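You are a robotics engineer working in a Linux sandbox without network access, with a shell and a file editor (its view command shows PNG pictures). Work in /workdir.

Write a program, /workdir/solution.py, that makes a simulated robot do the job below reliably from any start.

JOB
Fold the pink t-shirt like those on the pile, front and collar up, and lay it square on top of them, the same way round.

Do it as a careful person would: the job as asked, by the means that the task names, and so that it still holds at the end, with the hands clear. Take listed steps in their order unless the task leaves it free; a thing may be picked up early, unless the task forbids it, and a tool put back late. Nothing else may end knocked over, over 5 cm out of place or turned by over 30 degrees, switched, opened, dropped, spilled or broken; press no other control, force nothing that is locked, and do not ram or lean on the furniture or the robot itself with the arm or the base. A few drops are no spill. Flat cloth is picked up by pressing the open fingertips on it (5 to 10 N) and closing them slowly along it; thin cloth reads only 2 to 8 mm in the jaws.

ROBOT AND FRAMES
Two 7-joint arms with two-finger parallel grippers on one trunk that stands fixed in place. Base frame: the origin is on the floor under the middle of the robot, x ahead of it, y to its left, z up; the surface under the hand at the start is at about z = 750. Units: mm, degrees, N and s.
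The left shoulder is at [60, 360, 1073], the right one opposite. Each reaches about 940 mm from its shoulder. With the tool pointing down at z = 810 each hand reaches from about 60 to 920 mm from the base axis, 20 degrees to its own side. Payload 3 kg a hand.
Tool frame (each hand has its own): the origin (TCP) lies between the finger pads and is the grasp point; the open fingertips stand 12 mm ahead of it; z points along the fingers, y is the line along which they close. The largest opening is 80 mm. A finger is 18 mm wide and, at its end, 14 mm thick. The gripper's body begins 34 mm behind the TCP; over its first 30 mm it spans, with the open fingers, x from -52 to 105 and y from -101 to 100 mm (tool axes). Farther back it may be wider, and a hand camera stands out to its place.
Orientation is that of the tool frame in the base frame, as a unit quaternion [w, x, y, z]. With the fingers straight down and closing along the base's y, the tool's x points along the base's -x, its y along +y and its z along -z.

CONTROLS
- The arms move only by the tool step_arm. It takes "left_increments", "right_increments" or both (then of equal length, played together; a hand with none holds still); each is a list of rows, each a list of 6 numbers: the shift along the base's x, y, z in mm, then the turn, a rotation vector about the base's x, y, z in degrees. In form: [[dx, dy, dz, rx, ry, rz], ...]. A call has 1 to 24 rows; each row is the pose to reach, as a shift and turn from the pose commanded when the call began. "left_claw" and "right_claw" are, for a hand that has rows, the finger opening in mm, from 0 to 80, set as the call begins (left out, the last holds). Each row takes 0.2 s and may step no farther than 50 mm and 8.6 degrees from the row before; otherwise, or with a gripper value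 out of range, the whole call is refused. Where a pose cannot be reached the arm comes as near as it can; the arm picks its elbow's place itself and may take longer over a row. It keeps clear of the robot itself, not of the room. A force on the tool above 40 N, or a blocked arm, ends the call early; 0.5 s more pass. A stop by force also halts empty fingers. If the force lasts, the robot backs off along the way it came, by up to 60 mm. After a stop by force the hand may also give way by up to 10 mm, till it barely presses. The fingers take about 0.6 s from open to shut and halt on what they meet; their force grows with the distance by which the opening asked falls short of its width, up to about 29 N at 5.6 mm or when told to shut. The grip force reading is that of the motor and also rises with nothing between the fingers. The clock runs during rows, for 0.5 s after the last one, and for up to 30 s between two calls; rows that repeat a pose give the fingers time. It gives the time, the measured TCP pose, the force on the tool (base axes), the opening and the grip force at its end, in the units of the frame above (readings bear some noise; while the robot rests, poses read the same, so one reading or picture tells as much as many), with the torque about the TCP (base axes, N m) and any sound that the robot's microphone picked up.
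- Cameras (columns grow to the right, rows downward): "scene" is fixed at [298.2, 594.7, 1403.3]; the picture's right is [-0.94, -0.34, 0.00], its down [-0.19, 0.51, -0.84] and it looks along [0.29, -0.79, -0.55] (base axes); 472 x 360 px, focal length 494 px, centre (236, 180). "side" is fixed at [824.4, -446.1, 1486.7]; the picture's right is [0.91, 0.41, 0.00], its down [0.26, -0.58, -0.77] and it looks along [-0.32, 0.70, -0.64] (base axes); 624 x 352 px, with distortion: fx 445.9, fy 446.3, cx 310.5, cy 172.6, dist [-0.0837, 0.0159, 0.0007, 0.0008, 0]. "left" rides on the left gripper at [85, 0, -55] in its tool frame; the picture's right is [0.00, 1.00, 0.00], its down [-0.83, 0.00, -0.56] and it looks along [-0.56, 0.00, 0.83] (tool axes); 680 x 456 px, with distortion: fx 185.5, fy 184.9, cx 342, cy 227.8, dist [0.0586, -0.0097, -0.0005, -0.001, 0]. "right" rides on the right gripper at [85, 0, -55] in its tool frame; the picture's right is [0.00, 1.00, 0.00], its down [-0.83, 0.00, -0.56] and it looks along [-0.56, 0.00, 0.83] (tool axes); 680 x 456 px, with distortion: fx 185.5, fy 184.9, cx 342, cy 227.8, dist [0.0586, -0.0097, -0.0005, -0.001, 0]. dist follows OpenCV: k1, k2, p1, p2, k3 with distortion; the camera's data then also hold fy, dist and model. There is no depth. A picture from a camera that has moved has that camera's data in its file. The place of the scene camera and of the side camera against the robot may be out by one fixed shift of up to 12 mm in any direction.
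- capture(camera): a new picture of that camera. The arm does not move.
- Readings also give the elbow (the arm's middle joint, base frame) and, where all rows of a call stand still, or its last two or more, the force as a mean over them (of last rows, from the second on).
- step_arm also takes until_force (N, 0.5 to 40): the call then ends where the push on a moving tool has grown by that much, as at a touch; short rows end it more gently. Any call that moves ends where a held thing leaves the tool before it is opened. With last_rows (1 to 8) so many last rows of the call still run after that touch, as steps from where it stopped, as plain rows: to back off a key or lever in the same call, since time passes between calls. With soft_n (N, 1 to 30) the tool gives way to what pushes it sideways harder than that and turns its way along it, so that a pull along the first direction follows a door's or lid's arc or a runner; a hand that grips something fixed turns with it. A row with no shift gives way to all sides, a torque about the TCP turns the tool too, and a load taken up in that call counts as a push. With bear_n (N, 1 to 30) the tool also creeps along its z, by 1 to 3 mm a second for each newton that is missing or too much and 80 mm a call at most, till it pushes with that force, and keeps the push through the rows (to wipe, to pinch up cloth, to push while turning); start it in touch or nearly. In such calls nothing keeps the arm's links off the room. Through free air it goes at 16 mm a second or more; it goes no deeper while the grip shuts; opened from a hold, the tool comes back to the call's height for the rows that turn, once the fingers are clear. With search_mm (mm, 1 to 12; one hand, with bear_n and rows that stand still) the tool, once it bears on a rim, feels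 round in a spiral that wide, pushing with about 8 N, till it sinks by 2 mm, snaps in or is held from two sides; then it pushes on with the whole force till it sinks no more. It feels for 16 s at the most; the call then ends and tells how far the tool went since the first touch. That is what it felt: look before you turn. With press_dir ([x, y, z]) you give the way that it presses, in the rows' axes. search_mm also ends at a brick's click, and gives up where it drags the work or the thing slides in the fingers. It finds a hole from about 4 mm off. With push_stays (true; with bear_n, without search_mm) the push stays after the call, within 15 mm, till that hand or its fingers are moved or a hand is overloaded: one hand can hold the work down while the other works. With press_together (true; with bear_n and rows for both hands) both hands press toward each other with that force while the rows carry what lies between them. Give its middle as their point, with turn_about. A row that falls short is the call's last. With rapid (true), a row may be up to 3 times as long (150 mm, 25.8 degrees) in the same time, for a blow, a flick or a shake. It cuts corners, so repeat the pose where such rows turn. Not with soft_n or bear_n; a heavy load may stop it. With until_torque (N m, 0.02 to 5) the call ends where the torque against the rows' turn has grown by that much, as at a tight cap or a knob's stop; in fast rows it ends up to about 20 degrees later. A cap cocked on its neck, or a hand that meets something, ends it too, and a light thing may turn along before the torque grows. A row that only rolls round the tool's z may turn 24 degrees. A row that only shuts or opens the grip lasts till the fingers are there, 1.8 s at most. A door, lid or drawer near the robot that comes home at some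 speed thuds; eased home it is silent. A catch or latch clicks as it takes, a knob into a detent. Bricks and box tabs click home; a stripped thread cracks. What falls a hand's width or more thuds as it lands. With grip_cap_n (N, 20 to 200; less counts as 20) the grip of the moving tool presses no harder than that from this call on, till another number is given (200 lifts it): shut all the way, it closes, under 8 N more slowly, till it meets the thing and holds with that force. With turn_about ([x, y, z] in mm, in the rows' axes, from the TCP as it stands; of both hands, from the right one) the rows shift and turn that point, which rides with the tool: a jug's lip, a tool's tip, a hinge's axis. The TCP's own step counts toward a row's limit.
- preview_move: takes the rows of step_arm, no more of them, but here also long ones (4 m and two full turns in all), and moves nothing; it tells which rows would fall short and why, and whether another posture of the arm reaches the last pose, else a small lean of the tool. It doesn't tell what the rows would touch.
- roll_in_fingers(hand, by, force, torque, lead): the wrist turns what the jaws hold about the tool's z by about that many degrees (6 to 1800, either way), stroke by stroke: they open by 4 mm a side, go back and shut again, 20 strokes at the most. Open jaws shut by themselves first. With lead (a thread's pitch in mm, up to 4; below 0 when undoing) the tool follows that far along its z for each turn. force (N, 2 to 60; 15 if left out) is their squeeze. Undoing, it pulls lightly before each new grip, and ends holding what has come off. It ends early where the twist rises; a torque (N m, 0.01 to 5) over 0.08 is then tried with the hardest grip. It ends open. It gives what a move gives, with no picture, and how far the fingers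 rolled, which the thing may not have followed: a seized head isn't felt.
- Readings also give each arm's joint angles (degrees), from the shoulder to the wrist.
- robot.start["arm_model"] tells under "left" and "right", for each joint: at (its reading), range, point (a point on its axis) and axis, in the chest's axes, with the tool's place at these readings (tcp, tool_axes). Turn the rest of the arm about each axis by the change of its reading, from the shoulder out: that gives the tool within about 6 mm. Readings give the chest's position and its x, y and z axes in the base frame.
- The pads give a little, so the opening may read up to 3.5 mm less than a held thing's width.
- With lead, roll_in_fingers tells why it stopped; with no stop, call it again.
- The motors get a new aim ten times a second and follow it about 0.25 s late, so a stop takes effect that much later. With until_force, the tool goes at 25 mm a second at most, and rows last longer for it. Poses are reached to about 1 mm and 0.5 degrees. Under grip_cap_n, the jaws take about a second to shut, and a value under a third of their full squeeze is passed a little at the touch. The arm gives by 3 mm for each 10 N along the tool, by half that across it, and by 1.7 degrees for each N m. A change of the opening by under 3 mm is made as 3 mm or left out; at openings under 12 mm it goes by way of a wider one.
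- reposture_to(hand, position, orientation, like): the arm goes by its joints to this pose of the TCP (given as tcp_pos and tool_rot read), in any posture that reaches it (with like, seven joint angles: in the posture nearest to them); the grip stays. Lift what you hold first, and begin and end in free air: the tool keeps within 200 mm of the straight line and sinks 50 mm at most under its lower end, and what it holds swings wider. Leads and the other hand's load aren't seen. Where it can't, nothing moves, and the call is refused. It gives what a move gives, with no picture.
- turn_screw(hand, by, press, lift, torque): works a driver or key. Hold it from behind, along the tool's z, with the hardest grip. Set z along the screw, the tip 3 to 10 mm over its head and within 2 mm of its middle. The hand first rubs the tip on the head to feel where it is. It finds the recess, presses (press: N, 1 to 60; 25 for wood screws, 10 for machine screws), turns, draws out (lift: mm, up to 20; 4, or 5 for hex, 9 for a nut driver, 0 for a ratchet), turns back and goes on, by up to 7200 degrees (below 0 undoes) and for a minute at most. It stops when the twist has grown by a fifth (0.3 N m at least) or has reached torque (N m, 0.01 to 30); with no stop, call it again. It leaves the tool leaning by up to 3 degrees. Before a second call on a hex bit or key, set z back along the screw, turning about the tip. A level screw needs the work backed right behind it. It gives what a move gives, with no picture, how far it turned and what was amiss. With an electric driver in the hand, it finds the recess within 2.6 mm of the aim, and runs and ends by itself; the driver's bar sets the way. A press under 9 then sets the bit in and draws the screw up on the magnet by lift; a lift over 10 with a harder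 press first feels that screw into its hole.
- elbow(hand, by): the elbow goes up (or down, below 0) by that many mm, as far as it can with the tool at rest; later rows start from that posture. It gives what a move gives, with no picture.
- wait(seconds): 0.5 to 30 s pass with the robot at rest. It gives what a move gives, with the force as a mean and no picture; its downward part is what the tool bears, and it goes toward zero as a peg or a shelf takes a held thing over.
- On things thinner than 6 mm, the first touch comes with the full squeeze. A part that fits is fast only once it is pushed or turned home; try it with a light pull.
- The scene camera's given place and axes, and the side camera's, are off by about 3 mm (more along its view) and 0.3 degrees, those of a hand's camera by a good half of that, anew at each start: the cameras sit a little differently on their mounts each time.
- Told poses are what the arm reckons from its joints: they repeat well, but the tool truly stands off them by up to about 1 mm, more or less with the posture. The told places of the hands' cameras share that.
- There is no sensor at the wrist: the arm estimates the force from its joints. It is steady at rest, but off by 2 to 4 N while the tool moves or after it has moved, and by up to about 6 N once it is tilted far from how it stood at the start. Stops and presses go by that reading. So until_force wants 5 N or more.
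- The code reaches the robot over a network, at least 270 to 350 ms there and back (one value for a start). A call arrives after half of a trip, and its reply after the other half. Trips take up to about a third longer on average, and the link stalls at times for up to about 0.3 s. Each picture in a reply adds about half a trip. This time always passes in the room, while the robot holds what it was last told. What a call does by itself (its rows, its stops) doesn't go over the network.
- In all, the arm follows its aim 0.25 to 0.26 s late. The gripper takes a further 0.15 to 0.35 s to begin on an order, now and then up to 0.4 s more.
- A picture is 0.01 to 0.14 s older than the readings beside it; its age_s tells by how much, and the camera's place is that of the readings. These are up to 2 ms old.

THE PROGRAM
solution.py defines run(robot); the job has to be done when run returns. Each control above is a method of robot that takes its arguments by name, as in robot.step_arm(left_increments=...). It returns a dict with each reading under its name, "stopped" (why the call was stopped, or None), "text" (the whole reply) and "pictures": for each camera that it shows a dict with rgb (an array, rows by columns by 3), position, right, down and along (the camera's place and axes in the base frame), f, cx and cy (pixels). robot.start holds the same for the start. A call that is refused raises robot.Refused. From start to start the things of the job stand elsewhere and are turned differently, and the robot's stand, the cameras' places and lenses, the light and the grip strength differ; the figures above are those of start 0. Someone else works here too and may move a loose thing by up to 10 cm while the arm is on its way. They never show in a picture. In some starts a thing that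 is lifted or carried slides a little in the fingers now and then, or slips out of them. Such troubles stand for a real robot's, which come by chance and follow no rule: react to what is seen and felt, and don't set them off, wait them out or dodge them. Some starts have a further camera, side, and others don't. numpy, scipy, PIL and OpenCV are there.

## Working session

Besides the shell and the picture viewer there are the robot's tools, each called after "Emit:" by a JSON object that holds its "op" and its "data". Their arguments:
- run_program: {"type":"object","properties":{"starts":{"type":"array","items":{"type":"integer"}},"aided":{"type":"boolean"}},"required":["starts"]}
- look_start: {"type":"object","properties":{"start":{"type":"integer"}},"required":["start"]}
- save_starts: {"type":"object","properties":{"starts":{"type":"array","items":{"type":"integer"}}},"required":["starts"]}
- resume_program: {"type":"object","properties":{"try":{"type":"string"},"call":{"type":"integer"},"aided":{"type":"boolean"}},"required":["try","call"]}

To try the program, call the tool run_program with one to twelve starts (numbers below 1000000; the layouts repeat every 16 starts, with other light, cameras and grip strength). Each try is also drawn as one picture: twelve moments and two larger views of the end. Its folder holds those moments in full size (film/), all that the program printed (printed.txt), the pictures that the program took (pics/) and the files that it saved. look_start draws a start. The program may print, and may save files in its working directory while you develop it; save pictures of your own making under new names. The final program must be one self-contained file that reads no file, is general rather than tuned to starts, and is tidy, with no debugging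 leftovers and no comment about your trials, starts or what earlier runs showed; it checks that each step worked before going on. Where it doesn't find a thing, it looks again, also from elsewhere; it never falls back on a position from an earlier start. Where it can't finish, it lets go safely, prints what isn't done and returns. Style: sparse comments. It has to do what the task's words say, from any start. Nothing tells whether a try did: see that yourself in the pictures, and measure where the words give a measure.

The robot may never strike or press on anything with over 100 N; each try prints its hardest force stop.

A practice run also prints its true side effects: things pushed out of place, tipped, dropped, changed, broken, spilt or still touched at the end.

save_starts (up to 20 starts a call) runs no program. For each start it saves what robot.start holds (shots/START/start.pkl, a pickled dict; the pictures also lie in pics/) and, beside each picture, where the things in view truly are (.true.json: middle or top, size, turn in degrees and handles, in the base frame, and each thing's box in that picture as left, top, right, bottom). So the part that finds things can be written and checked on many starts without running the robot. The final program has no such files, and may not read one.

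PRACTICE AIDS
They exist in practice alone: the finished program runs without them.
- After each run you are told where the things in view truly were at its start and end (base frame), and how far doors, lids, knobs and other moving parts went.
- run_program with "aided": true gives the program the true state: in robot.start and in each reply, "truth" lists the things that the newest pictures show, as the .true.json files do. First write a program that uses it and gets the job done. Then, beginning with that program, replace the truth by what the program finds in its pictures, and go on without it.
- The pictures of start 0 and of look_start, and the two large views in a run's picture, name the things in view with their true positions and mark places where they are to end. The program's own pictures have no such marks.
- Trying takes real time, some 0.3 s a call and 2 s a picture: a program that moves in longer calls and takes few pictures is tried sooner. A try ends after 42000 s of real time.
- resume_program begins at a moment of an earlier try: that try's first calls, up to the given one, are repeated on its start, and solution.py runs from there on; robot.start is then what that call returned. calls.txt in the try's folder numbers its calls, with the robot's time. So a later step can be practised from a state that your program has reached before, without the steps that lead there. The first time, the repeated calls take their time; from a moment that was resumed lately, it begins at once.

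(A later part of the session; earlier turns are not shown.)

```bash
cd /workdir; sed -n 1,420p src/job.py
```

```text
# ---------------------------------------------------------------- job

# A grip: distance from the side edge, distance from the end edge, opening of the jaws.
HEM_HOLD = (13.0, 20.0, 38.0)
HEM_FOLD = (18.0, 14.0, 34.0)
SLEEVE_FOLD = (22.0, 0.0, 38.0)
END_FOLD = (20.0, 21.0, 42.0)
CARRY = (0.0, 28.0, 74.0)
SWEEP, DRAW, STROKE, UNCURL, STROKES = 55.0, 70.0, 32.0, 90.0, (0.0,)
SLEEVE_SHIFT, SLEEVE_BOW, SLEEVE_ARCH = 10.0, 30.0, 0.3
SLEEVE_TAKEUP, HEM_TAKEUP, HALF_TAKEUP = 8.0, 2.0, 18.0
LAY_REACH = 830.0
PATIENCE = 900.0


class Grip:
    def __init__(self, xy, ridge, opening, tilt=0.0):
        self.xy, self.ridge, self.opening, self.tilt = np.asarray(xy, float), ridge, opening, tilt


def tip_grip(mask, tip):
    points = places(mask)
    near = points[np.linalg.norm(points - tip, axis=1) < 45]
    inward = unit((near if len(near) > 10 else points).mean(axis=0) - tip)
    return Grip(tip + 17.0 * inward, heading(inward), 42.0)


def in_turn(goal, now, far_first):
    """Legs to the goal; of two hands one behind the other, each goes while the other is out of its way."""
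    if len(goal) == 2:
        apart = now[LEFT][0] - now[RIGHT][0]
        if abs(apart[0]) > apart[1]:
            return [{h: goal[h]} for h in sorted(HANDS, key=lambda h: now[h][0][0], reverse=far_first)]
    return [goal]


def either_way(first, second, limits):
    """The margin of the better way to share two paths between the hands."""
    return np.maximum(*[np.min([pair_margin(l, r, limit) for l, r, limit in zip(left, right, limits)], axis=0)
                        for left, right in ((first, second), (second, first))])


def alone(hand, start, goal):
    return np.minimum(reach_margin(hand, start, PINCH_REACH), reach_margin(hand, goal, LOW_REACH))


class Job:
    def __init__(self, robot):
        self.arms = Arms(robot)
        self.views = [View(robot.start["pictures"][hand]) for hand in HANDS]
        self.table = self.pile = self.home = None
        self.spot = np.array([550.0, 0.0])
        self.tries = 0
        self.lays = []
        self.tangled = False

    def move(self, *args, **options):
        why = self.arms.move(*args, **options)
        if why:
            raise Mishap(why)

    def holds(self, hand):
        return self.arms.jaws[hand] == 0 and 0.7 < self.arms.gap(hand) < 28

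    def check_hold(self, hands):
        if not all(self.holds(hand) for hand in hands):
            raise Mishap("the cloth slipped out")

    # ---- looking

    def cloth(self, views):
        pink = np.any([v.pink for v in views], axis=0) & ~np.any([v.wood for v in views], axis=0)
        return biggest(closed(opened(pink, 3), 4), grown(self.table.top, 20))

    def look_pose(self, hand, xy, height=400.0):
        out = np.asarray(xy, float) - SHOULDER[hand][:2]
        return air_pose(hand, SHOULDER[hand][:2] + unit(out) * np.clip(np.linalg.norm(out), 430, 740), height, 0.0, -12.0)

    def aside(self, hand, xy):
        return {hand: self.look_pose(hand, xy + [-40, SIDE[hand] * 380])}

    def look(self, centre, before=(), jaws=None):
        self.spot = np.asarray(centre, float)
        goal = {h: self.look_pose(h, self.spot + [15, SIDE[h] * 180]) for h in HANDS}
        self.move([*before, *in_turn(goal, self.arms.pose, True)], jaws, 130)
        for hand in HANDS:
            self.arms.untwist(hand)
        self.views = [View(self.arms.picture(hand)) for hand in HANDS]
        return self.cloth(self.views)

    def let_go(self, centre, hands=HANDS, opening=46, sweep=None):
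        """Open the fingers, stroke the pinched edge flat on the way to the sweep's poses, rise and look."""
        ends = sweep or {h: self.arms.pose[h] for h in hands}
        rise = {h: raised(pose, 70) for h, pose in ends.items()}
        return self.look(centre, [1, *[(sweep, 20)] * bool(sweep), (rise, 35)], dict.fromkeys(hands, opening))

    def survey(self):
        views = list(self.views)
        self.table = Table(views)
        mask = self.cloth(views)
        self.look(places(mask if area(mask) > 5000 else self.table.free).mean(axis=0))
        self.table = Table(views + self.views)
        return self.cloth(self.views)

    def front_up(self, mask):
        prints = np.any([v.printed for v in self.views], axis=0)
        return area(opened(closed(prints & mask, 6), 6)) > 1300

    def find_shirt(self):
        middle = places(self.table.free).mean(axis=0)
        for centre in (middle, (middle + self.pile.centre) / 2, middle + [0, 200]):
            mask = self.look(centre)
            if area(mask) > 8000:
                return mask
        raise Trouble("the pink t-shirt is not in view")

    def view_from_above(self, xy, height, hand=None):
        hand = hand or min(HANDS, key=lambda h: radius(h, xy))
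        crowded = np.linalg.norm(self.arms.pos(OTHER[hand])[:2] - xy) < 300 and not self.holds(OTHER[hand])
        self.move([*[self.aside(OTHER[hand], xy)] * bool(crowded), {hand: self.look_pose(hand, xy + [50, 0], 330)}], stride=130)
        return View(self.arms.picture(hand), height)

    def teal_spot(self, views):
        teal = biggest(opened(np.any([v.teal for v in views], axis=0) & grown(self.table.top, 60), 10))
        return places(teal).mean(axis=0) if area(teal) > 4000 else None

    def find_pile(self, near=None, hand=None):
        for shift in ((0, -400), (150, -600), (200, -250), (0, 300)):
            view = self.view_from_above(self.spot + shift if near is None else near, Pile.RIM_HEIGHT, hand)
            pile, near = Pile.seen_in(view), self.teal_spot([view])
            if pile:
                self.pile = pile
                return
        raise Trouble("the pile is not in view")

    # ---- pinching

    def press(self, grips, yaws, top, others=None):
        def leg(height):
            return {h: press_pose(h, g.xy, height, yaws[h], g.tilt) for h, g in grips.items()}

        down = leg(top - 2.5)
        above = [{h: raised(pose, rise) for h, pose in down.items()} for rise in (100, 30, 10)]
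        why = self.arms.move([*in_turn({**above[0], **(others or {})}, {**down, **(others or {})}, False),
                              (above[1], 72), (above[2], 21), (down, 7)], {h: g.opening for h, g in grips.items()}, 130)
        if why and any(np.linalg.norm(self.arms.pos(h) - down[h][0]) > 12 for h in grips):
            raise Mishap(why)
        for step in (2.0, 2.5, 3.0, 3.5, 4.0, 4.0, 4.0):
            push = {h: self.arms.force(h)[2] for h in grips}
            rise = {h: -step if f < 3.0 else (f - 8) / 7 if f > 14 else 0.0 for h, f in push.items()}
            if not any(rise.values()):
                break
            self.arms.move([{h: self.arms.shifted(h, [0, 0, rise[h]]) for h in grips}])

    def pinch(self, grips, yaws=None, top=3.0, others=None, inward=None):
        yaws = yaws or {h: easy_yaw(h, g.xy, g.ridge) for h, g in grips.items()}
        for _ in range(2):
            self.press(grips, yaws, top, others)
            if self.arms.move([1], dict.fromkeys(grips, 0)):
                self.move([1], dict.fromkeys(grips, 0))
            grips = {h: Grip(g.xy + (0 if inward is None else 7 * inward), g.ridge, g.opening + 8, g.tilt)
                     for h, g in grips.items() if not self.holds(h)}
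            if not grips:
                return
        raise Mishap("the fingers closed on nothing")

    # ---- spreading

    def pick_up(self, mask):
        """Pinch the shirt anywhere, on the table if it can be had there, else on the pile."""
        over_pile = depth_inside(self.pile.mask)
        depth = np.min([depth_inside(mask), self.table.room + 15, -over_pile - 30], axis=0)
        top, opening = (15.0, 42.0) if area(mask) < 5.5e4 else (7.0, 50.0)
        if depth.max() < 20 and (mask & (over_pile > 20)).any():
            depth, top, opening = np.minimum(depth_inside(mask), over_pile - 10), Pile.HEIGHT + 14, 32.0
        if depth.max() < 5:
            raise Trouble("the pink t-shirt lies where it cannot be picked up")
        points = places(depth > min(35.0, 0.7 * depth.max()))
        hand = min(HANDS, key=lambda h: radius(h, points.mean(axis=0)))
        scores = points @ direction(SIDE[hand] * 90 + 70 * self.tries) + 4 * reach_margin(hand, points, 790).clip(max=0)
        self.tries += 1
        grip = Grip(points[np.argmax(scores)], 0.0, opening)
        self.pinch({hand: grip}, top=top, others=self.aside(OTHER[hand], grip.xy))
        if top > Pile.HEIGHT:
            self.move([({hand: self.arms.shifted(hand, [0, 0, 100])}, 30), {hand: air_pose(hand, grip.xy, 450, self.arms.yaw(hand))}])
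        return hand

    def put_down(self, hand, xy):
        yaw = easy_yaw(hand, xy, 0.0)
        self.move([{**self.aside(OTHER[hand], xy), hand: air_pose(hand, xy + [60, 0], 420, yaw)},
                   ({hand: air_pose(hand, xy - [60, 0], 50, yaw)}, 50)], stride=80)
        return self.let_go(xy, [hand])

    def take_lowest_point(self, holder):
        """Hang the shirt from one hand, trail it out on the table and pinch its end with the other, if it is long enough."""
        taker, arms, space = OTHER[holder], self.arms, self.table.space
        from_pile = -depth_inside(self.pile.mask)
        _, spot, angle = self.table.best_place(lambda place: [
            reach_margin(holder, place(0, 0), 860), reach_margin(holder, place(600, 0), LOW_REACH),
            pair_margin(*[place(330, 0), place(600, 0)][::-1 if holder == LEFT else 1], PINCH_REACH),
            reach_margin(taker, place(100, 0), 800), radius(taker, place(100, 0)) - 350, radius(holder, place(600, 0)) - 350,
            space(place(0, 0), 60), space(place(150, 0), 100), space(place(340, 0), 80), space(place(600, 0), -190),
            sample(from_pile, place(470, 0)) - 90, sample(from_pile, place(600, 0)) - 50],
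            SIDE[holder] * 90 + np.arange(-45, 46, 15))
        way, end = direction(angle), spot + 600 * direction(angle)
        yaw = easy_yaw(holder, end, angle, facing=spot)
        rise = {h: arms.shifted(h, [0, 0, 110 if h == holder else 60]) for h in HANDS if arms.pos(h)[2] < TABLE_Z + 250}
        trail = [({holder: air_pose(holder, spot + ahead * way, height, yaw)}, 62) for ahead, height in ((60, 495), (300, 395))]
        self.move([int(self.holds(taker)), (rise, 60),
                   {holder: air_pose(holder, spot, 560, yaw), taker: self.look_pose(taker, spot - 320 * way, 380)}, 3, *trail,
                   ({holder: air_pose(holder, end, 130, yaw),
                     taker: self.look_pose(taker, spot + 170 * way + [30, 0], 290)}, 75)], {taker: 60}, 120)
        self.check_hold([holder])
        self.spot = spot + 300 * way
        mask = self.cloth([View(arms.picture(taker))])
        points = places(mask & (self.table.room > 0))
        if len(points) < 500:
            return False
        reach = points @ way
        ends = [(tip @ way + 0.7 * pointed, tip) for tip, pointed in sharp_corners(mask) if space(tip) > 0]
        ends.append((reach.min() + 100, points[reach < reach.min() + 2].mean(axis=0)))
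        grip = tip_grip(mask, min(ends, key=lambda option: option[0])[1])
        if np.linalg.norm(grip.xy - end) < 150 or radius(taker, grip.xy) > LOW_REACH:
            return False
        if np.linalg.norm(grip.xy - end) < 270:
            grip.ridge, grip.tilt = angle + np.clip(wrap(grip.ridge - angle), -25, 25), 12.0
        self.pinch({taker: grip}, {taker: easy_yaw(taker, grip.xy, grip.ridge, facing=end)}, inward=way)
        return True

    def open_out(self, holder, regrips):
        self.lays, self.tangled = [], False
        for _ in range(regrips):
            if not self.take_lowest_point(holder):
                return self.put_down(holder, self.spot)
            holder = OTHER[holder]
        return self.stretch_and_lay()

    def stretch_and_lay(self):
        """Pull the shirt taut between the hands and draw it out on the table."""
        arms, space = self.arms, self.table.space

        def site(span, depth):
            return self.table.best_place(lambda place: [
                pair_margin(place(0, span / 2), place(0, -span / 2), LOW_REACH),
                pair_margin(place(-depth - 50, span / 2), place(-depth - 50, -span / 2), 930) - 40,
                pair_margin(place(-290, 160), place(-290, -160), PINCH_REACH),
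                *[space(place(x, side * y), 12) for x, y in ((0, 250), (-depth, 170)) for side in (1, -1)]],
                range(-50, 51, 10))[1:]

        def abreast(ahead, span, height):
            return {h: air_pose(h, spot + turned((ahead, SIDE[h] * span / 2), angle), height, angle - SIDE[h] * 80)
                    for h in HANDS}

        spot, angle = site(500, 300)
        span = np.clip(np.linalg.norm(arms.pos(LEFT) - arms.pos(RIGHT)) - 20, 225, 420)
        rise = {h: arms.shifted(h, [0, 0, 60]) for h in HANDS}
        self.move([(rise, 60), abreast(-350, span, 390)], stride=85)
        self.check_hold(HANDS)
        arms.move([(abreast(-350, 560, 390), 6)], until_force=5.5)
        self.check_hold(HANDS)
        span, legs = np.linalg.norm(arms.pos(LEFT) - arms.pos(RIGHT)) - 14, []
        if span < 390:
            span = max(span - 28, 230)
            spot, angle = site(span, 400)
            legs = [abreast(-450, span, 450), 2, abreast(-440, span, 415)]
        self.move([*legs, abreast(-20, span, 50), abreast(0, span - 14, 16)], stride=58)
        if self.holds(LEFT) != self.holds(RIGHT):
            raise Mishap("the cloth slipped out")
        return self.let_go(spot + turned((-150 - 40 * bool(legs), 0), angle))

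    def folding_margins(self, place):
        margins = [self.table.space(place(*mirrored(point, side)), needed) for side in (1, -1)
                   for point, needed in ((HEM, 5), (CUFF, 0), (SLEEVE, 0), (SHOULDER_SEAM, -10), (COLLAR, -20))]
        for side in (1, -1):
            for path in ([place(85, side * 222), place(75, -side * 55)], [place(-195, side * 140), place(-195, side * 40)]):
                margins.append(np.maximum(*[alone(hand, *path) for hand in HANDS]))
        return margins + [either_way(*[[place(-195, y), place(180, y)] for y in (80, -80)], (PINCH_REACH - 10, LOW_REACH))]

    def lay_by_hem(self, corners, middle, flip):
        """Lift the shirt by its hem and draw it out on the table, turning it over once or twice."""
        arms, (from_side, from_end, opening) = self.arms, HEM_HOLD
        across = unit(corners[LEFT] - corners[RIGHT])
        inward = np.sign(normal(across) @ (middle - corners[LEFT])) * normal(across)
        grips = {h: Grip(corners[h] - SIDE[h] * from_side * across + from_end * inward, heading(across), opening) for h in HANDS}
        side = np.sign(normal(inward) @ across) * (-1 if flip else 1)
        half = np.linalg.norm(grips[LEFT].xy - grips[RIGHT].xy) / 2 + 2
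        _, centre, angle = self.table.best_place(lambda place: self.folding_margins(place) + [
            pair_margin(place(-170, side * half), place(-170, -side * half), LOW_REACH),
            pair_margin(place(235, side * half), place(235, -side * half), HIGH_REACH) + 15],
            np.arange(-80, 81, 5) + (0 if side > 0 else 180))
        swing = wrap(angle + side * 90 - heading(across))
        yaws = {h: easy_yaw(h, g.xy, g.ridge, swing, centre, grips[OTHER[h]].xy) for h, g in grips.items()}
        self.pinch(grips, yaws, inward=inward)

        def abreast(ahead, height):
            return {h: air_pose(h, centre + turned((-ahead, SIDE[h] * side * half), angle), height, yaws[h] + swing)
                    for h in HANDS}

        def farthest(places):
            return next((x for x in places if all(slack(h, *p) > 5 for h, p in abreast(x, 410).items())), places[-1])

        start, legs = farthest(range(-275, -150, 10)), [({h: arms.shifted(h, [*(30 * inward), 70]) for h in HANDS}, 45)]
        if not flip:
            back = farthest(range(150, 20, -10))
            legs += [abreast(back, 410), 3, (abreast(back - 10, 375), 52), (abreast(back - 290, 130), 52)]
        self.move([*legs, abreast(start, 410), 3], stride=70)
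        self.check_hold(HANDS)
        self.move([abreast(start + 10, 375), abreast(128, 26), (abreast(168, 10), 25)], stride=52)
        self.lays.append("hem")
        return self.let_go(centre, opening=26, sweep=abreast(168 + SWEEP, 8))

    def share(self, points):
        """Two points by the hand that takes each, if both are known and within reach."""
        if any(point is None for point in points):
            return None
        left, right = max((points, points[::-1]), key=lambda pair: pair_margin(*pair, LOW_REACH))
        if pair_margin(left, right, LOW_REACH - 5) < -5 or min(self.table.space(left), self.table.space(right)) < -8:
            return None
        return {LEFT: left, RIGHT: right}

    def spread(self, shirt):
        """One step toward a shirt that lies open and face down."""
        mask = shirt.mask
        if self.tangled or area(mask) < 5.5e4 or len(self.lays) > 5:
            return self.open_out(self.pick_up(mask), 2)
        hems, sleeves = ([shirt.corner(mirrored(point, side)) for side in (1, -1)] for point in (HEM, SLEEVE))
        hem = self.share(hems)
        if hem and 255 < np.linalg.norm(hem[LEFT] - hem[RIGHT]) < 345:
            return self.lay_by_hem(hem, shirt.edge.mean(axis=0), self.front_up(mask) or area(mask) < 1.1e5)
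        pairs = [("sleeves", self.share(sleeves))]
        if shirt.error < 8 and area(mask) < 1e5:
            pairs += [("diagonal", self.share([hems[i], sleeves[1 - i]])) for i in (0, 1)]
        else:
            pairs.append(("corners", self.neighbours(mask)))
        for name, pair in pairs:
            if pair and self.lays[-1:] != [name]:
                return self.lay_by_corners(mask, pair, name)
        return self.open_out(self.pick_up(mask), 2)

    def lay_by_corners(self, mask, pair, name):
        self.lays.append(name)
        self.pinch({h: tip_grip(mask, pair[h]) for h in HANDS})
        return self.stretch_and_lay()

    def neighbours(self, mask):
        """The sharpest two free corners that are about as far apart as the ends of a hem or a side."""
        found = sharp_corners(mask)
        rated = [(pointed + 30 * sum(np.linalg.norm(tip - other) < 130 for other, _ in found), tip) for tip, pointed in found]
        pairs = sorted(itertools.combinations(rated, 2), key=lambda pair: pair[0][0] + pair[1][0])
        shared = (self.share([a, b]) for (_, a), (_, b) in pairs if 235 < np.linalg.norm(a - b) < 410)
        return next(filter(None, shared), None)

    def ready(self, trunk):
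        if trunk.error > 4.8 or trunk.scale.min() < 0.92 or self.front_up(trunk.mask):
            return False
        if min(side * trunk.sleeve_end(side)[1] for side in (1, -1)) < (175 if "hem" in self.lays else 215):
            return False
        return min(self.folding_margins(trunk.place)) > -35

    # ---- folding

    def fold(self, folds, top, land, arch, sweep, centre, bow=0.0):
        """Carry one or two grips from where their cloth belongs over to their goals, and look at the result."""
        plans = []
        for hands in ([HANDS, HANDS[::-1]] if len(folds) == 2 else [[LEFT], [RIGHT]]):
            grips, goals, yaws, paths = {}, {}, {}, {}
            for hand, (grip, start, goal), (other, _, _) in zip(hands, folds, folds[::-1]):
                grips[hand], goals[hand] = grip, goal
                yaws[hand] = easy_yaw(hand, grip.xy, grip.ridge, 0.0, goal, None if other is grip else other.xy)
                yaw = unwound(hand, grip.xy, press_pose(hand, grip.xy, top, yaws[hand], grip.tilt)[1])
                crest = 14 + arch * np.linalg.norm(goal - start) / 2
                paths[hand] = [air_pose(hand, start + (goal - start) * (1 - np.cos(np.pi * s)) / 2 + bow * np.sin(np.pi * s),
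                                        top + s * (land - top) + crest * np.sin(np.pi * s) ** 0.7,
                                        yaw + s * (yaws[hand] - yaw), grip.tilt)
                               for s in np.arange(0.125, 1.01, 0.125).clip(max=0.9999)]
                paths[hand].append(air_pose(hand, goal + sweep * unit(goal - start), land + 2, yaws[hand], grip.tilt))
            margin = alone(hand, grip.xy, goal) if other is grip else min(
                pair_margin(grips[LEFT].xy, grips[RIGHT].xy, PINCH_REACH), pair_margin(goals[LEFT], goals[RIGHT], LOW_REACH))
            plans.append((margin, grips, yaws, [{h: paths[h][i] for h in hands} for i in range(9)]))
        margin, grips, yaws, legs = max(plans, key=lambda plan: plan[0])
        if margin < -30:
            raise Mishap("the fold is out of reach")
        idle = {h: self.look_pose(h, centre + [-60, SIDE[h] * 400]) for h in HANDS if h not in grips}
        self.pinch(grips, yaws, top, idle, unit(folds[0][2] - folds[0][1]))
        self.move([(legs[0], 25), *legs[1:-1]])
        self.check_hold(grips)
        return self.let_go(centre, list(grips), 26, legs[-1])

    def sleeve_fold(self, trunk, side, crease):
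        """A sleeve that trails toward the collar is first drawn out to where it belongs."""
        from_side, _, opening = SLEEVE_FOLD
        along, out = trunk.sleeve_end(side) * [1, side]
        trailing = max(along - SLEEVE[0], 0.0)
        grip = Grip(trunk.place(along, side * (out - from_side)), trunk.angle, opening)
        along, out = along - trailing, max(out, min(out + 1.1 * trailing, SLEEVE[1] - 5)) - from_side
        return grip, trunk.place(along, side * out), trunk.place(along + SLEEVE_SHIFT, side * (2 * (crease + SLEEVE_TAKEUP) - out))

    def hem_fold(self, trunk, side, crease, hem):
        from_side, from_end, opening = HEM_FOLD
        grip = Grip(trunk.hem_corner(side) + turned((from_end, -side * from_side), trunk.angle), trunk.angle, opening)
        return grip, grip.xy, trunk.place(hem[0] + from_end, side * (2 * (crease + HEM_TAKEUP) - side * hem[1] + from_side))

    def fold_side(self, trunk, side, crease, hem, land):
        """The sleeve, drawn low across the back, turns the whole side over; a hem that stays behind follows."""
        bow = -SLEEVE_BOW * direction(trunk.angle)
        trunk.see(self.fold([self.sleeve_fold(trunk, side, crease)], 3.0, land, SLEEVE_ARCH, 35.0, trunk.centre, bow))
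        if side * trunk.side(side, 85, 55) > crease + 30:
            raise Mishap("the sleeve did not stay folded")
        if side * trunk.side(side, -160, 50) > crease + 18:
            trunk.see(self.fold([self.hem_fold(trunk, side, crease, hem)], 3.0, 20.0, 0.7, 1.0, trunk.centre))

    def fold_sides(self, trunk):
        first = min((1, -1), key=lambda side: side * trunk.sleeve_end(side)[1])
        hems = {side: (trunk.end(-1, side * 110), side * HEM[1] * trunk.scale[1]) for side in (1, -1)}
        for side, land in ((first, 16.0), (-first, 24.0)):
            self.fold_side(trunk, side, self.pile.size[1] / 2, hems[side], land)
        strip = Slab(trunk.mask, trunk.angle)
        if strip.length < 385 or abs(strip.width - self.pile.size[1]) > 28 or strip.fill < 0.9:
```

```bash
cd /workdir; sed -n 420,640p src/job.py; cat src/var1.py src/real1.py src/ghost.py src/debug.py build.sh
```

```text
        if strip.length < 385 or abs(strip.width - self.pile.size[1]) > 28 or strip.fill < 0.9:
            raise Mishap("the sides are not folded straight")
        return strip

    def fold_half(self, strip):
        """Fold the hem over toward the collar; the packet's length runs from the crease to the collar."""
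        from_side, from_end, opening = END_FOLD
        crease = strip.length / 2 - self.pile.size[0] + 6 - HALF_TAKEUP
        left, right = (strip.side(side, 28 - strip.length / 2) for side in (1, -1))
        half = max((left - right) / 2 - from_side, 58.0)
        if left - right < 136:
            raise Mishap("the hem is bunched")
        folds = []
        for across in (half, -half):
            along = strip.end(-1, (left + right) / 2 + 0.85 * across) + from_end
            grip = Grip(strip.place(along, (left + right) / 2 + across), strip.angle + 90, opening, 16.0)
            folds.append((grip, grip.xy, strip.place(2 * crease - along, across)))
        packet = Slab(self.fold(folds, 6.0, 36.0, 0.4, 35.0, strip.place(crease + 100, 0)), strip.angle)
        if np.abs(packet.size - self.pile.size).max() > 32 or packet.overhang > 28 or packet.fill < 0.85:
            raise Mishap("the hem is not folded square")
        return packet

    # ---- stacking

    def stack(self, packet):
        """Lift the packet by its crease, cuffs included, and draw it onto the pile collar first, which turns it face up."""
        pile, (_, from_end, opening) = self.pile, CARRY
        middle = np.mean([packet.side(side, 35 - packet.length / 2) for side in (1, -1)])
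        grip = Grip(packet.place(packet.end(-1) + from_end, middle), packet.angle + 90, opening)
        hang, ahead = packet.length - from_end - 10, direction(packet.angle)
        last = from_end + opening / 2 - 8 - packet.length / 2
        first, top = last + hang + DRAW, Pile.HEIGHT + hang + 20
        hand = min(HANDS, key=lambda h: max(radius(h, pile.place(first, 0)), radius(h, grip.xy)))
        nearer = 0.0
        if radius(hand, pile.place(first, 0)) > LAY_REACH + 40:
            hand, nearer = min(((h, y) for h in HANDS for y in np.arange(-330.0, 331.0, 10.0)),
                               key=lambda plan: abs(plan[1]) + 9 * max(radius(plan[0], pile.place(first, plan[1])) - LAY_REACH, 0))

        def strain(plan):
            yaw, swing = plan
            return abs(swing) / 20 + max(twist(hand, grip.xy, yaw), twist(hand, pile.place(last, nearer), yaw + swing))

        yaw, swing = min(((wrap(grip.ridge, 180.0) + a, wrap(pile.angle - packet.angle + 180) + b)
                          for a in (-180, 0, 180) for b in (-360, 0, 360)), key=strain)
        self.pinch({hand: grip}, {hand: yaw}, 10.0, self.aside(OTHER[hand], grip.xy), ahead)
        legs = [({hand: air_pose(hand, grip.xy + 15 * ahead, 50, yaw)}, 25),
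                ({hand: air_pose(hand, grip.xy + 0.7 * hang * ahead, top + 20, yaw)}, 45)]
        if nearer:
            self.move([*legs, {hand: air_pose(hand, pile.place(60, nearer + SIDE[hand] * 360), top + 20, yaw + swing / 2)}], stride=55)
            self.check_hold([hand])
            self.draw_pile(OTHER[hand], nearer)
            legs, swing, pile = [self.aside(OTHER[hand], self.pile.centre)], swing + wrap(self.pile.angle - pile.angle), self.pile

        def above(along, height):
            return {hand: air_pose(hand, pile.place(along, 0), height, yaw + swing)}

        self.move([*legs, (above(first, top + 20), 45), 3], stride=60)
        self.check_hold([hand])
        self.move([above(first, top - 10), above(last + 30, Pile.HEIGHT + 34), (above(last, Pile.HEIGHT + 20), 15)], stride=36)
        end = above(last - UNCURL, Pile.HEIGHT + STROKE)
        self.move([1, *[(above(last - 20, Pile.HEIGHT + STROKE - 2), 12), (end, 18)] * bool(UNCURL),
                   ({hand: raised(end[hand], 60)}, 35)], {hand: 50})
        return hand

    def stroke(self, hand):
        """Stroke the roll that the grip has left out toward the crease."""
        yaw = easy_yaw(hand, self.pile.centre, self.pile.angle)
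        legs = []
        for across in STROKES:
            start, end = (air_pose(hand, self.pile.place(along, across), Pile.HEIGHT + STROKE, yaw) for along in (-18, -135))
            legs += [{hand: raised(start, 60)}, ({hand: start}, 30), ({hand: end}, 20), ({hand: raised(end, 60)}, 40)]
        self.move(legs, {hand: 80}, 100)

    def flaws(self, hand):
        """What keeps the shirt on the pile from being neatly folded and square on it."""
        pile, view, pair = self.pile, self.view_from_above(self.pile.centre, Pile.HEIGHT + 14, hand), []
        for across in (50, -50):
            self.move([{hand: self.look_pose(hand, pile.centre + [20, across], 240)}], stride=100)
            pair.append(self.arms.picture(hand))
        self.views = [view]
        packet = Slab(self.cloth(self.views), pile.angle)
        points = turned(places(packet.mask) - pile.centre, -pile.angle)
        edges = np.abs(np.percentile(points, [0.3, 99.7], axis=0)) - pile.size / 2
        bare = turned(places(opened(view.teal & grown(packet.mask, 60), 4)) - packet.centre, -packet.angle)
        checks = {
            "its size differs from the pile's": np.abs(packet.size - pile.size).max() < 18,
            "it is not square on the pile": np.abs(edges).max() < 20 and abs(wrap(packet.angle - pile.angle)) < 7
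                                            and (np.abs(bare) - packet.size / 2).max(initial=0) < 20,
            "a part of it sticks out": packet.overhang < 13 and packet.fill > 0.88,
            "it is not smooth": max(packet.furrows(view) / 0.3, packet.crest(pair) / (Pile.HEIGHT + 58)) < 1,
            "its front is not up": self.front_up(packet.mask)}
        return [flaw for flaw, sound in checks.items() if not sound]

    # ---- a pile that is out of reach

    def draw_pile(self, hand, shift):
        """Slide the pile sideways with the fingertips on its top."""
        arms, pile, xy = self.arms, self.pile, self.pile.place(-62, 0)
        pose = leaning_pose(hand, xy, Pile.HEIGHT + 2, bearing(hand, xy))
        self.move([{hand: raised(pose, 200)}, {hand: raised(pose, 60)}, ({hand: raised(pose, 10)}, 25)], {hand: 80}, 100)
        arms.move([({hand: raised(pose, -15)}, 5)], until_force=6)
        self.home = pile.centre if self.home is None else self.home
        arms.move([2, ({hand: arms.shifted(hand, [*turned((0, shift + 6 * np.sign(shift)), pile.angle), 0])}, 14)],
                  bear_n=8, press_dir=[0, 0, -1])
        self.move([{hand: arms.shifted(hand, [0, 0, 90])}])
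        self.find_pile(pile.place(0, shift), hand)
        if np.linalg.norm(self.pile.centre - pile.place(0, shift)) > 45:
            raise Mishap("the pile did not come along")

    def push_pile(self, back):
        """Push the pile by its side, below whatever lies on it."""
        hand = max(HANDS, key=lambda h: direction(bearing(h, self.home)) @ back)
        side = self.pile.centre - (self.pile.size[1] / 2 + 5) * unit(back)
        poses = [leaning_pose(hand, side + ahead * unit(back), 15, heading(back))
                 for ahead in np.arange(-45, np.linalg.norm(back), 4)]
        end = max(poses, key=lambda pose: pose[0][:2] @ unit(back) + 9 * min(slack(hand, *pose) - 3, 0))
        clear = (end[0] - [*(60 * unit(back)), 0], end[1])
        self.move([self.aside(OTHER[hand], self.home), {hand: raised(poses[0], 220)}, {hand: raised(poses[0], 50)}], {hand: 80}, 100)
        self.move([({hand: poses[0]}, 20), ({hand: end}, 14), ({hand: clear}, 25), {hand: raised(clear, 150)}])
        return hand

    def return_pile(self):
        for _ in range(3):
            view = self.view_from_above(self.home, Pile.HEIGHT, self.push_pile(self.home - self.pile.centre))
            top = biggest(opened(view.teal | view.pink, 10), drawn(self.pile.corners() - self.pile.centre + self.home))
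            if not top.any():
                break
            self.pile.centre = places(top).mean(axis=0)
            if np.linalg.norm(self.pile.centre - self.home) < 28:
                self.home = None
                return
        raise Trouble("the pile is not back in its place")

    # ---- the whole

    def set_down(self):
        """Lower whatever the hands hold, open them and take them up and apart."""
        arms = self.arms
        for hand in HANDS:
            if self.holds(hand) and arms.pos(hand)[2] > TABLE_Z + 130:
                arms.move([{hand: air_pose(hand, arms.pos(hand)[:2], 110, arms.yaw(hand))}])
        arms.move([1, {h: arms.shifted(h, [0, 0, 40]) for h in HANDS}], dict.fromkeys(HANDS, 46))
        for hand in HANDS:
            away = unit(arms.pos(hand)[:2] - arms.pos(OTHER[hand])[:2]) + unit(SHOULDER[hand][:2] + [400, 0] - arms.pos(hand)[:2])
            arms.move([{hand: arms.shifted(hand, [*(50 * away), 70])}])

    def recover(self, again):
        arms = self.arms
        holders = [h for h in HANDS if self.holds(h)]
        if holders and not again and self.home is None:
            return self.open_out(holders[0], 1)
        if holders or again or min(arms.pos(h)[2] for h in HANDS) < TABLE_Z + 250:
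            self.set_down()
        return self.look(self.spot)

    def make_room(self, mask):
        """Get the shirt off a pile that was drawn near, and out of the way of the hand that pushes the pile back."""
        if (mask & grown(self.pile.mask, 130)).any():
            self.put_down(self.pick_up(mask), self.pile.centre - 400 * unit(self.home - self.pile.centre))
        self.find_pile(self.pile.centre)
        self.return_pile()
        self.find_pile(self.pile.centre)
        return self.look(self.spot)

    def finish(self, hand):
        flaws = self.flaws(hand)
        if "it is not smooth" in flaws:
            self.stroke(hand)
            flaws = self.flaws(hand)
        if self.home is not None and (not flaws or self.arms.time > PATIENCE):
            self.return_pile()
        if flaws and self.arms.time > PATIENCE:
            raise Trouble("the pink t-shirt lies on the pile, but " + " and ".join(flaws))
        return flaws

    def work(self):
        mask, mishaps = self.survey(), 0
        self.find_pile(self.teal_spot(self.views))
        while mishaps < 6:
            try:
                if mask is None:
                    mask = self.recover(mishaps > 1)
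                if area(mask) < 8000:
                    mask = self.find_shirt()
                if self.home is not None:
                    mask = self.make_room(mask)
                shirt = Shirt(mask)
                trunk = Trunk(shirt)
                if mishaps < 2 and self.ready(trunk):
                    self.tangled = True
                    packet = self.fold_half(self.fold_sides(trunk))
                    self.find_pile(self.pile.centre)
                    flaws = self.finish(self.stack(packet))
                    if not flaws:
                        return
                    self.note(" and ".join(flaws))
                    mask = self.cloth(self.views)
                elif self.arms.time > 1.4 * PATIENCE:
                    raise Trouble("the pink t-shirt could not be spread out for folding")
                else:
                    mask = self.spread(shirt)
                mishaps = 0
            except Mishap as mishap:
                self.note(mishap)
                mask, mishaps = None, mishaps + 1
        raise Trouble("the arms cannot get at the pink t-shirt")

    def note(self, mishap):
        print("Starting again:", mishap)


def run(robot):
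    job = Job(robot)
    try:
        job.work()
    except (Trouble, Mishap, robot.Refused) as trouble:
        print("Not done:", trouble)
        job.set_down()

def variant():
    global SLEEVE_SHIFT, SLEEVE_BOW, SLEEVE_ARCH, UNCURL, STROKES
    k = [0, 1, 2, 5, 6, 9, 10, 13, 15, 7, 4, 8, 12, 11, 3, 14].index(START % 16) % 12
    SLEEVE_SHIFT, SLEEVE_BOW, SLEEVE_ARCH = [(8, 30, 0.3), (18, 35, 0.3), (13, 15, 0.25)][k % 3]
    UNCURL = [90, 90, 90, 0][k % 4]
    STROKES = [(0,), (35, -35)][k // 2 % 2]
    log('VARIANT', SLEEVE_SHIFT, SLEEVE_BOW, SLEEVE_ARCH, UNCURL, STROKES)

after(Slab, 'crest', lambda s, r, *a: log('  crest', r))
def setup(spy):
    variant(); spy.cap = 310
    def finish(s, hand):
        s.flaws(hand); s.stroke(hand); flaws = s.flaws(hand)
        if s.home is not None and (not flaws or spy.t > 215):
            spy.cap += 25; s.return_pile()
        if flaws and spy.t > 215: raise Cap()
        return flaws
    Job.finish = finish
    old = Job.stack
    def stack(s, p):
        spy.cap = max(spy.cap, spy.t + 60); return old(s, p)
    Job.stack = stack

# free-air rehearsal: the cloth is imagined, the arms are real
import copy
def setup(spy):
    global TABLE_Z
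    rng = np.random.default_rng(START); G = {'front': (START // 16) % 2 == 1, 'mask': None}
    if START >= 64: return probe(spy)
    def return_pile(s):
        s.view_from_above(s.home, 40, s.push_pile(s.home - s.pile.centre)); s.pile.centre, s.home = s.home, None
    Job.return_pile = return_pile
    variant(); TAIL = [150, 300, 250][START % 3]
    def shape(centre, angle, creases):
        pts = places(Shirt.DEPTH > 0) - Shirt.ANCHOR
        for c in creases: pts = Shirt.creased(pts, c)
        m = np.zeros(Shirt.DEPTH.shape, bool); ij = np.round(cells(centre + turned(pts, angle))).astype(int)
        m[ij[:, 0].clip(0, m.shape[0] - 1), ij[:, 1].clip(0, m.shape[1] - 1)] = True
        return closed(m, 4)
    old_place = Table.best_place
    def bp(s, *a):
        r = old_place(s, *a); G['place'] = r; return r
    Table.best_place = bp
    real_cloth, real_survey, real_pile = Job.cloth, Job.survey, Job.find_pile
    def cloth(s, views):
        w = [f.name for f in traceback.extract_stack()]
        if 'survey' in w: return real_cloth(s, views)
        _, c, a = G['place']
        if 'take_lowest_point' in w: return drawn(c + turned([(TAIL, 0), (TAIL + 70, 70), (590, 70), (590, -70), (TAIL + 70, -70)], a))
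        if 'put_down' in w or 'make_room' in w: return drawn(s.spot + [(90, 90), (90, -90), (-90, -90), (-90, 90)])
        if 'stretch_and_lay' in w: return shape(c + turned((-85, 0), a), a + 4, [(0, 90)])
        if 'lay_by_hem' in w: G['front'] = False; G['cr'] = []; return shape(c, a, [])
        if 'fold_side' in w:
            G['n'] = G.get('n', 0) + 1
            G['cr'].append((G['side'] * 90, 88))
            return shape(c, a, G['cr'])
        if 'fold_half' in w: return shape(c, a, G['cr'] + [(180, 16) if G['in'] @ direction(a) > 0 else (0, -16)])
        return drawn(s.pile.centre + rng.uniform(-5, 5, 2) + turned([(110, 90), (110, -90), (-110, -90), (-110, 90)], s.pile.angle + rng.uniform(-3, 3)))
    Slab.furrows = lambda s, v: G.setdefault('fu', [0.0] * 9 + [0.5, 0.5] * (START // 32)).pop()
    Job.cloth = cloth; Job.front_up = lambda s, m: G['front'] or any(f.name == 'flaws' for f in traceback.extract_stack())
    fs, fo = Job.fold_side, Job.fold
    def fold_side(s, shirt, side, *a): G['side'] = side; return fs(s, shirt, side, *a)
    def fold(s, folds, *a): G['in'] = folds[0][2] - folds[0][0].xy; return fo(s, folds, *a)
    Job.fold_side, Job.fold = fold_side, fold
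    after(View, '__init__', lambda v, r, *a: any(f.name == 'flaws' for f in traceback.extract_stack()) and v.teal.fill(False))
    spy.cap = 175
    Slab.crest = lambda s, p: 80
    def find_pile(s, near=None, hand=None):
        if s.pile is not None:
            s.view_from_above(near, 30, hand); s.pile = copy.copy(s.pile); s.pile.centre = np.array(near); s.pile.mask = drawn(s.pile.corners())
        if s.pile is None:
            try: real_pile(s, near)
            except Trouble:
                if REAL: raise
                s.pile = Pile.__new__(Pile); s.pile.centre = np.array(spy.r.pile[:2]); s.pile.angle = 46.0 if START % 16 in (4, 8) else 1.0; s.pile.size = np.array([221., 186]); s.pile.mask = drawn(s.pile.centre + [(105, 86), (105, -86), (-105, -86), (-105, 86)])
            global at
            at = lambda xy, height: np.array([xy[0], xy[1], TABLE_Z + height + (72 if REAL else 0)])
    Job.find_pile = find_pile
    Arms.force = lambda s, h: np.array([0, 0, 8.0])
    Arms.gap = lambda s, h: max(4.0, s.last[h + '_finger_gap'])
    mv = Arms.move
    def move(s, legs, *a, **k):
        if 'until_force' in k: legs = [({h: s.shifted(h, (0.2 if START % 2 else 0.01) * (p[0] - s.pos(h))) for h, p in legs[0][0].items()}, 5)]; k = {}
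        bad = [(h, np.round(r[h][0]), round(slack(h, *r[h]))) for r in s.rows(legs, 40) for h in HANDS if slack(h, *r[h]) < 0]
        if bad: log('  SLACK', min(bad, key=lambda b: b[2]))
        why = mv(s, legs, *a, **k)
        if why: log('  WHY', why[:100], {h: np.array(s.last[h + '_joint angles']).round().tolist() for h in HANDS})
        if why and 'force' in why: raise Cap()
    Arms.move = move

def piles(s, tag):
    r = s.arms.robot.capture(camera=RIGHT); r2 = s.arms.robot.capture(camera=LEFT)
    log(tag, [(t['name'][7:12], t['centre'], t['yaw'], t['tilt']) for t in r['truth'] + r2['truth'] if 'folded teal' in t['name']])
def probe(spy):
    def work(s):
        s.survey(); s.find_pile(s.teal_spot(s.views)); piles(s, 'before')
        s.draw_pile(RIGHT, 90.0); piles(s, 'dragged')
        s.return_pile(); piles(s, 'pushed')
    Job.work = work; spy.cap = 70


import re, os, time, pickle, sys, traceback
START = int((re.findall(r'start(\d+)', os.getcwd()) or [os.environ.get('START', 0)])[-1])
REAL = 'runs' in os.getcwd()
LOG = open('log.txt', 'w') if REAL else sys.stdout
def log(*a): print(*[str(np.round(x, 1).tolist()).replace(', ', ',').replace('.0,', ',').replace('.0]', ']') if isinstance(x, (np.ndarray, np.floating, float)) else x for x in a], file=LOG, flush=True)
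class Cap(BaseException): pass
class Spy:
    cap = 1e9; peek = False; prev = ''
    def __init__(s, robot):
        s.r = robot; s.start = robot.start; s.Refused = robot.Refused; s.t = robot.start.get('t', 0); s.shirt = None; s.n = 0; s.last = robot.start
        s.note(robot.start)
    def note(s, r):
        for t in r.get('truth') or []:
            if 'pink' in t['name']: s.shirt = t
    def where(s):
        f = sys._getframe(2); names = []
        while f and f.f_code.co_name not in ('work', 'run'):
            if f.f_code.co_name not in ('move', 'wrapped', 'picture', '<listcomp>', 'step_arm'): names.append(f.f_code.co_name)
            f = f.f_back
        return '<'.join(names[:2])
    def step_arm(s, **a):
        if s.t > s.cap: raise Cap()
        hs = [h for h in HANDS if h + '_increments' in a]; w = s.where()
        if s.peek:
            opening = [h for h in hs if a.get(h + '_claw', 0) > 0 and s.last[h + '_finger_gap'] < 28]
            for cam in s.peek(w, opening, s.prev): s.capture(cam, 'peek')
        s.prev = w
        t = time.time(); r = s.r.step_arm(**a); s.n += 1; s.last = r
        log('#%d %s t=%.1f +%.1f %dr %.0fs' % (s.n, w, r['t'], r['t'] - s.t, len(a[hs[0] + '_increments']), time.time() - t),
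            ' | '.join('%s %s f%s g%.1f j3=%d' % (h[0], np.round(r[h + '_tcp_pos']).astype(int).tolist(), np.round(r[h + '_force']).astype(int).tolist(), r[h + '_finger_gap'], r[h + '_joint angles'][2]) for h in hs).replace(', ', ','), (r['stopped'] or '')[:110])
        s.t = r['t']; return r
    def preview_move(s, **a):
        r = s.r.preview_move(**a); s.n += 1; log('#%d preview' % s.n, r['text'][:260].replace('\n', ' ')); return r
    def reposture_to(s, **a):
        s.n += 1
        try: r = s.r.reposture_to(**a)
        except s.Refused as e: log('reposture refused', str(e)[:150]); raise
        log('#%d reposture' % s.n, a['hand'], r['t'] - s.t, np.array(r[a['hand'] + '_joint angles'])); s.t = r['t']; s.last = r; return r
    def capture(s, camera, tag='cap'):
        r = s.r.capture(camera=camera); s.n += 1; s.note(r)
        if camera not in r['pictures']: return r
        if REAL: pickle.dump((r['pictures'][camera], s.shirt), open('%s%03d_%s.pkl' % (tag, s.n, camera), 'wb'))
        if s.shirt and r.get('truth') and (camera != 'left' or 'flaws' in s.where()):
            log('#%d %s' % (s.n, tag), camera, np.array(s.shirt['own_corners']), 'neck', np.array(s.shirt['neck']), 'open', str(s.shirt['lies_open']), 'top', s.shirt['top_z'])
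        return r
    def __getattr__(s, k): return getattr(s.r, k)
def after(cls, name, fn):
    old = getattr(cls, name)
    def wrapped(self, *a, **k):
        r = old(self, *a, **k); fn(self, r, *a); return r
    setattr(cls, name, wrapped)
after(Shirt, '__init__', lambda s, r, *a: log('  SHIRT err', s.error, s.centre, s.angle, 'scale', s.scale * 100, 'crease', s.crease, 'area', area(s.mask) / 1e3))
after(Trunk, '__init__', lambda s, r, *a: log('  TRUNK err', s.error, s.centre, s.angle, 'scale', s.scale * 100))
after(Slab, '__init__', lambda s, r, *a: isinstance(s, Pile) or log('  SLAB', s.centre, 'angle', s.angle, 'LxW', s.length, s.width, 'over', s.overhang, 'fill', s.fill * 100))
after(Pile, '__init__', lambda s, r, *a: log('  PILE', s.centre, 'angle', s.angle, 'LxW', s.length, s.width))
after(Table, 'best_place', lambda s, r, *a: log('  place', r[0], r[1], r[2]))
after(Job, 'front_up', lambda s, r, *a: log('  front', r))
after(Job, 'sleeve_fold', lambda s, r, *a: log('  sleeve', a[1], r[0].xy, r[1], r[2]))
after(Job, 'hem_fold', lambda s, r, *a: log('  hemfold', a[1], r[0].xy, r[1], r[2]))
Job.note = lambda s, m: log('  MISHAP', str(m)[:150])
def run(robot):
    robot = Spy(robot); setup(robot); t = time.time()
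    try: robot.job = Job(robot); robot.job.work(); end = 'done'
    except Trouble as e: end = 'trouble ' + str(e)
    except Cap: end = 'cap'
    except Exception: end = 'crash'; log(traceback.format_exc())
    log(end); print(end, round(robot.t), round(time.time() - t))
after(Job, 'flaws', lambda s, r, *a: log('  FLAWS', r))
after(Slab, 'furrows', lambda s, r, *a: log('  furrows', r * 100))
after(Job, 'lay_by_corners', lambda s, r, *a: log('  laid', a[2]))
#!/bin/sh
# build.sh [extra files]
cd /workdir; f=""; for x in "$@"; do f="$f src/$x.py"; done
cat src/core.py src/shirt.py src/job.py $f > solution.py
```

```bash
cd /workdir; ls tools; ls runs | tail -30
```

```text
after.py
clear.py
common.py
crest.py
crest2.py
data.py
dry.py
fit_test.py
hemf.py
margins.py
model.py
piletrack.py
profile.py
raw.py
replay.py
seq.py
sheet.py
slips.py
stackstat.py
stereo.py
strip.py
top.py
topz.py
trail.py
019_start4
019_start68
019_start72
019_start8
019_start84
019_start88
020_start144
020_start145
020_start146
020_start148
020_start149
020_start150
020_start151
020_start152
020_start153
020_start156
020_start157
020_start159
021_start160
021_start161
021_start162
021_start164
021_start165
021_start166
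021_start167
021_start168
021_start169
021_start170
021_start173
021_start175
```

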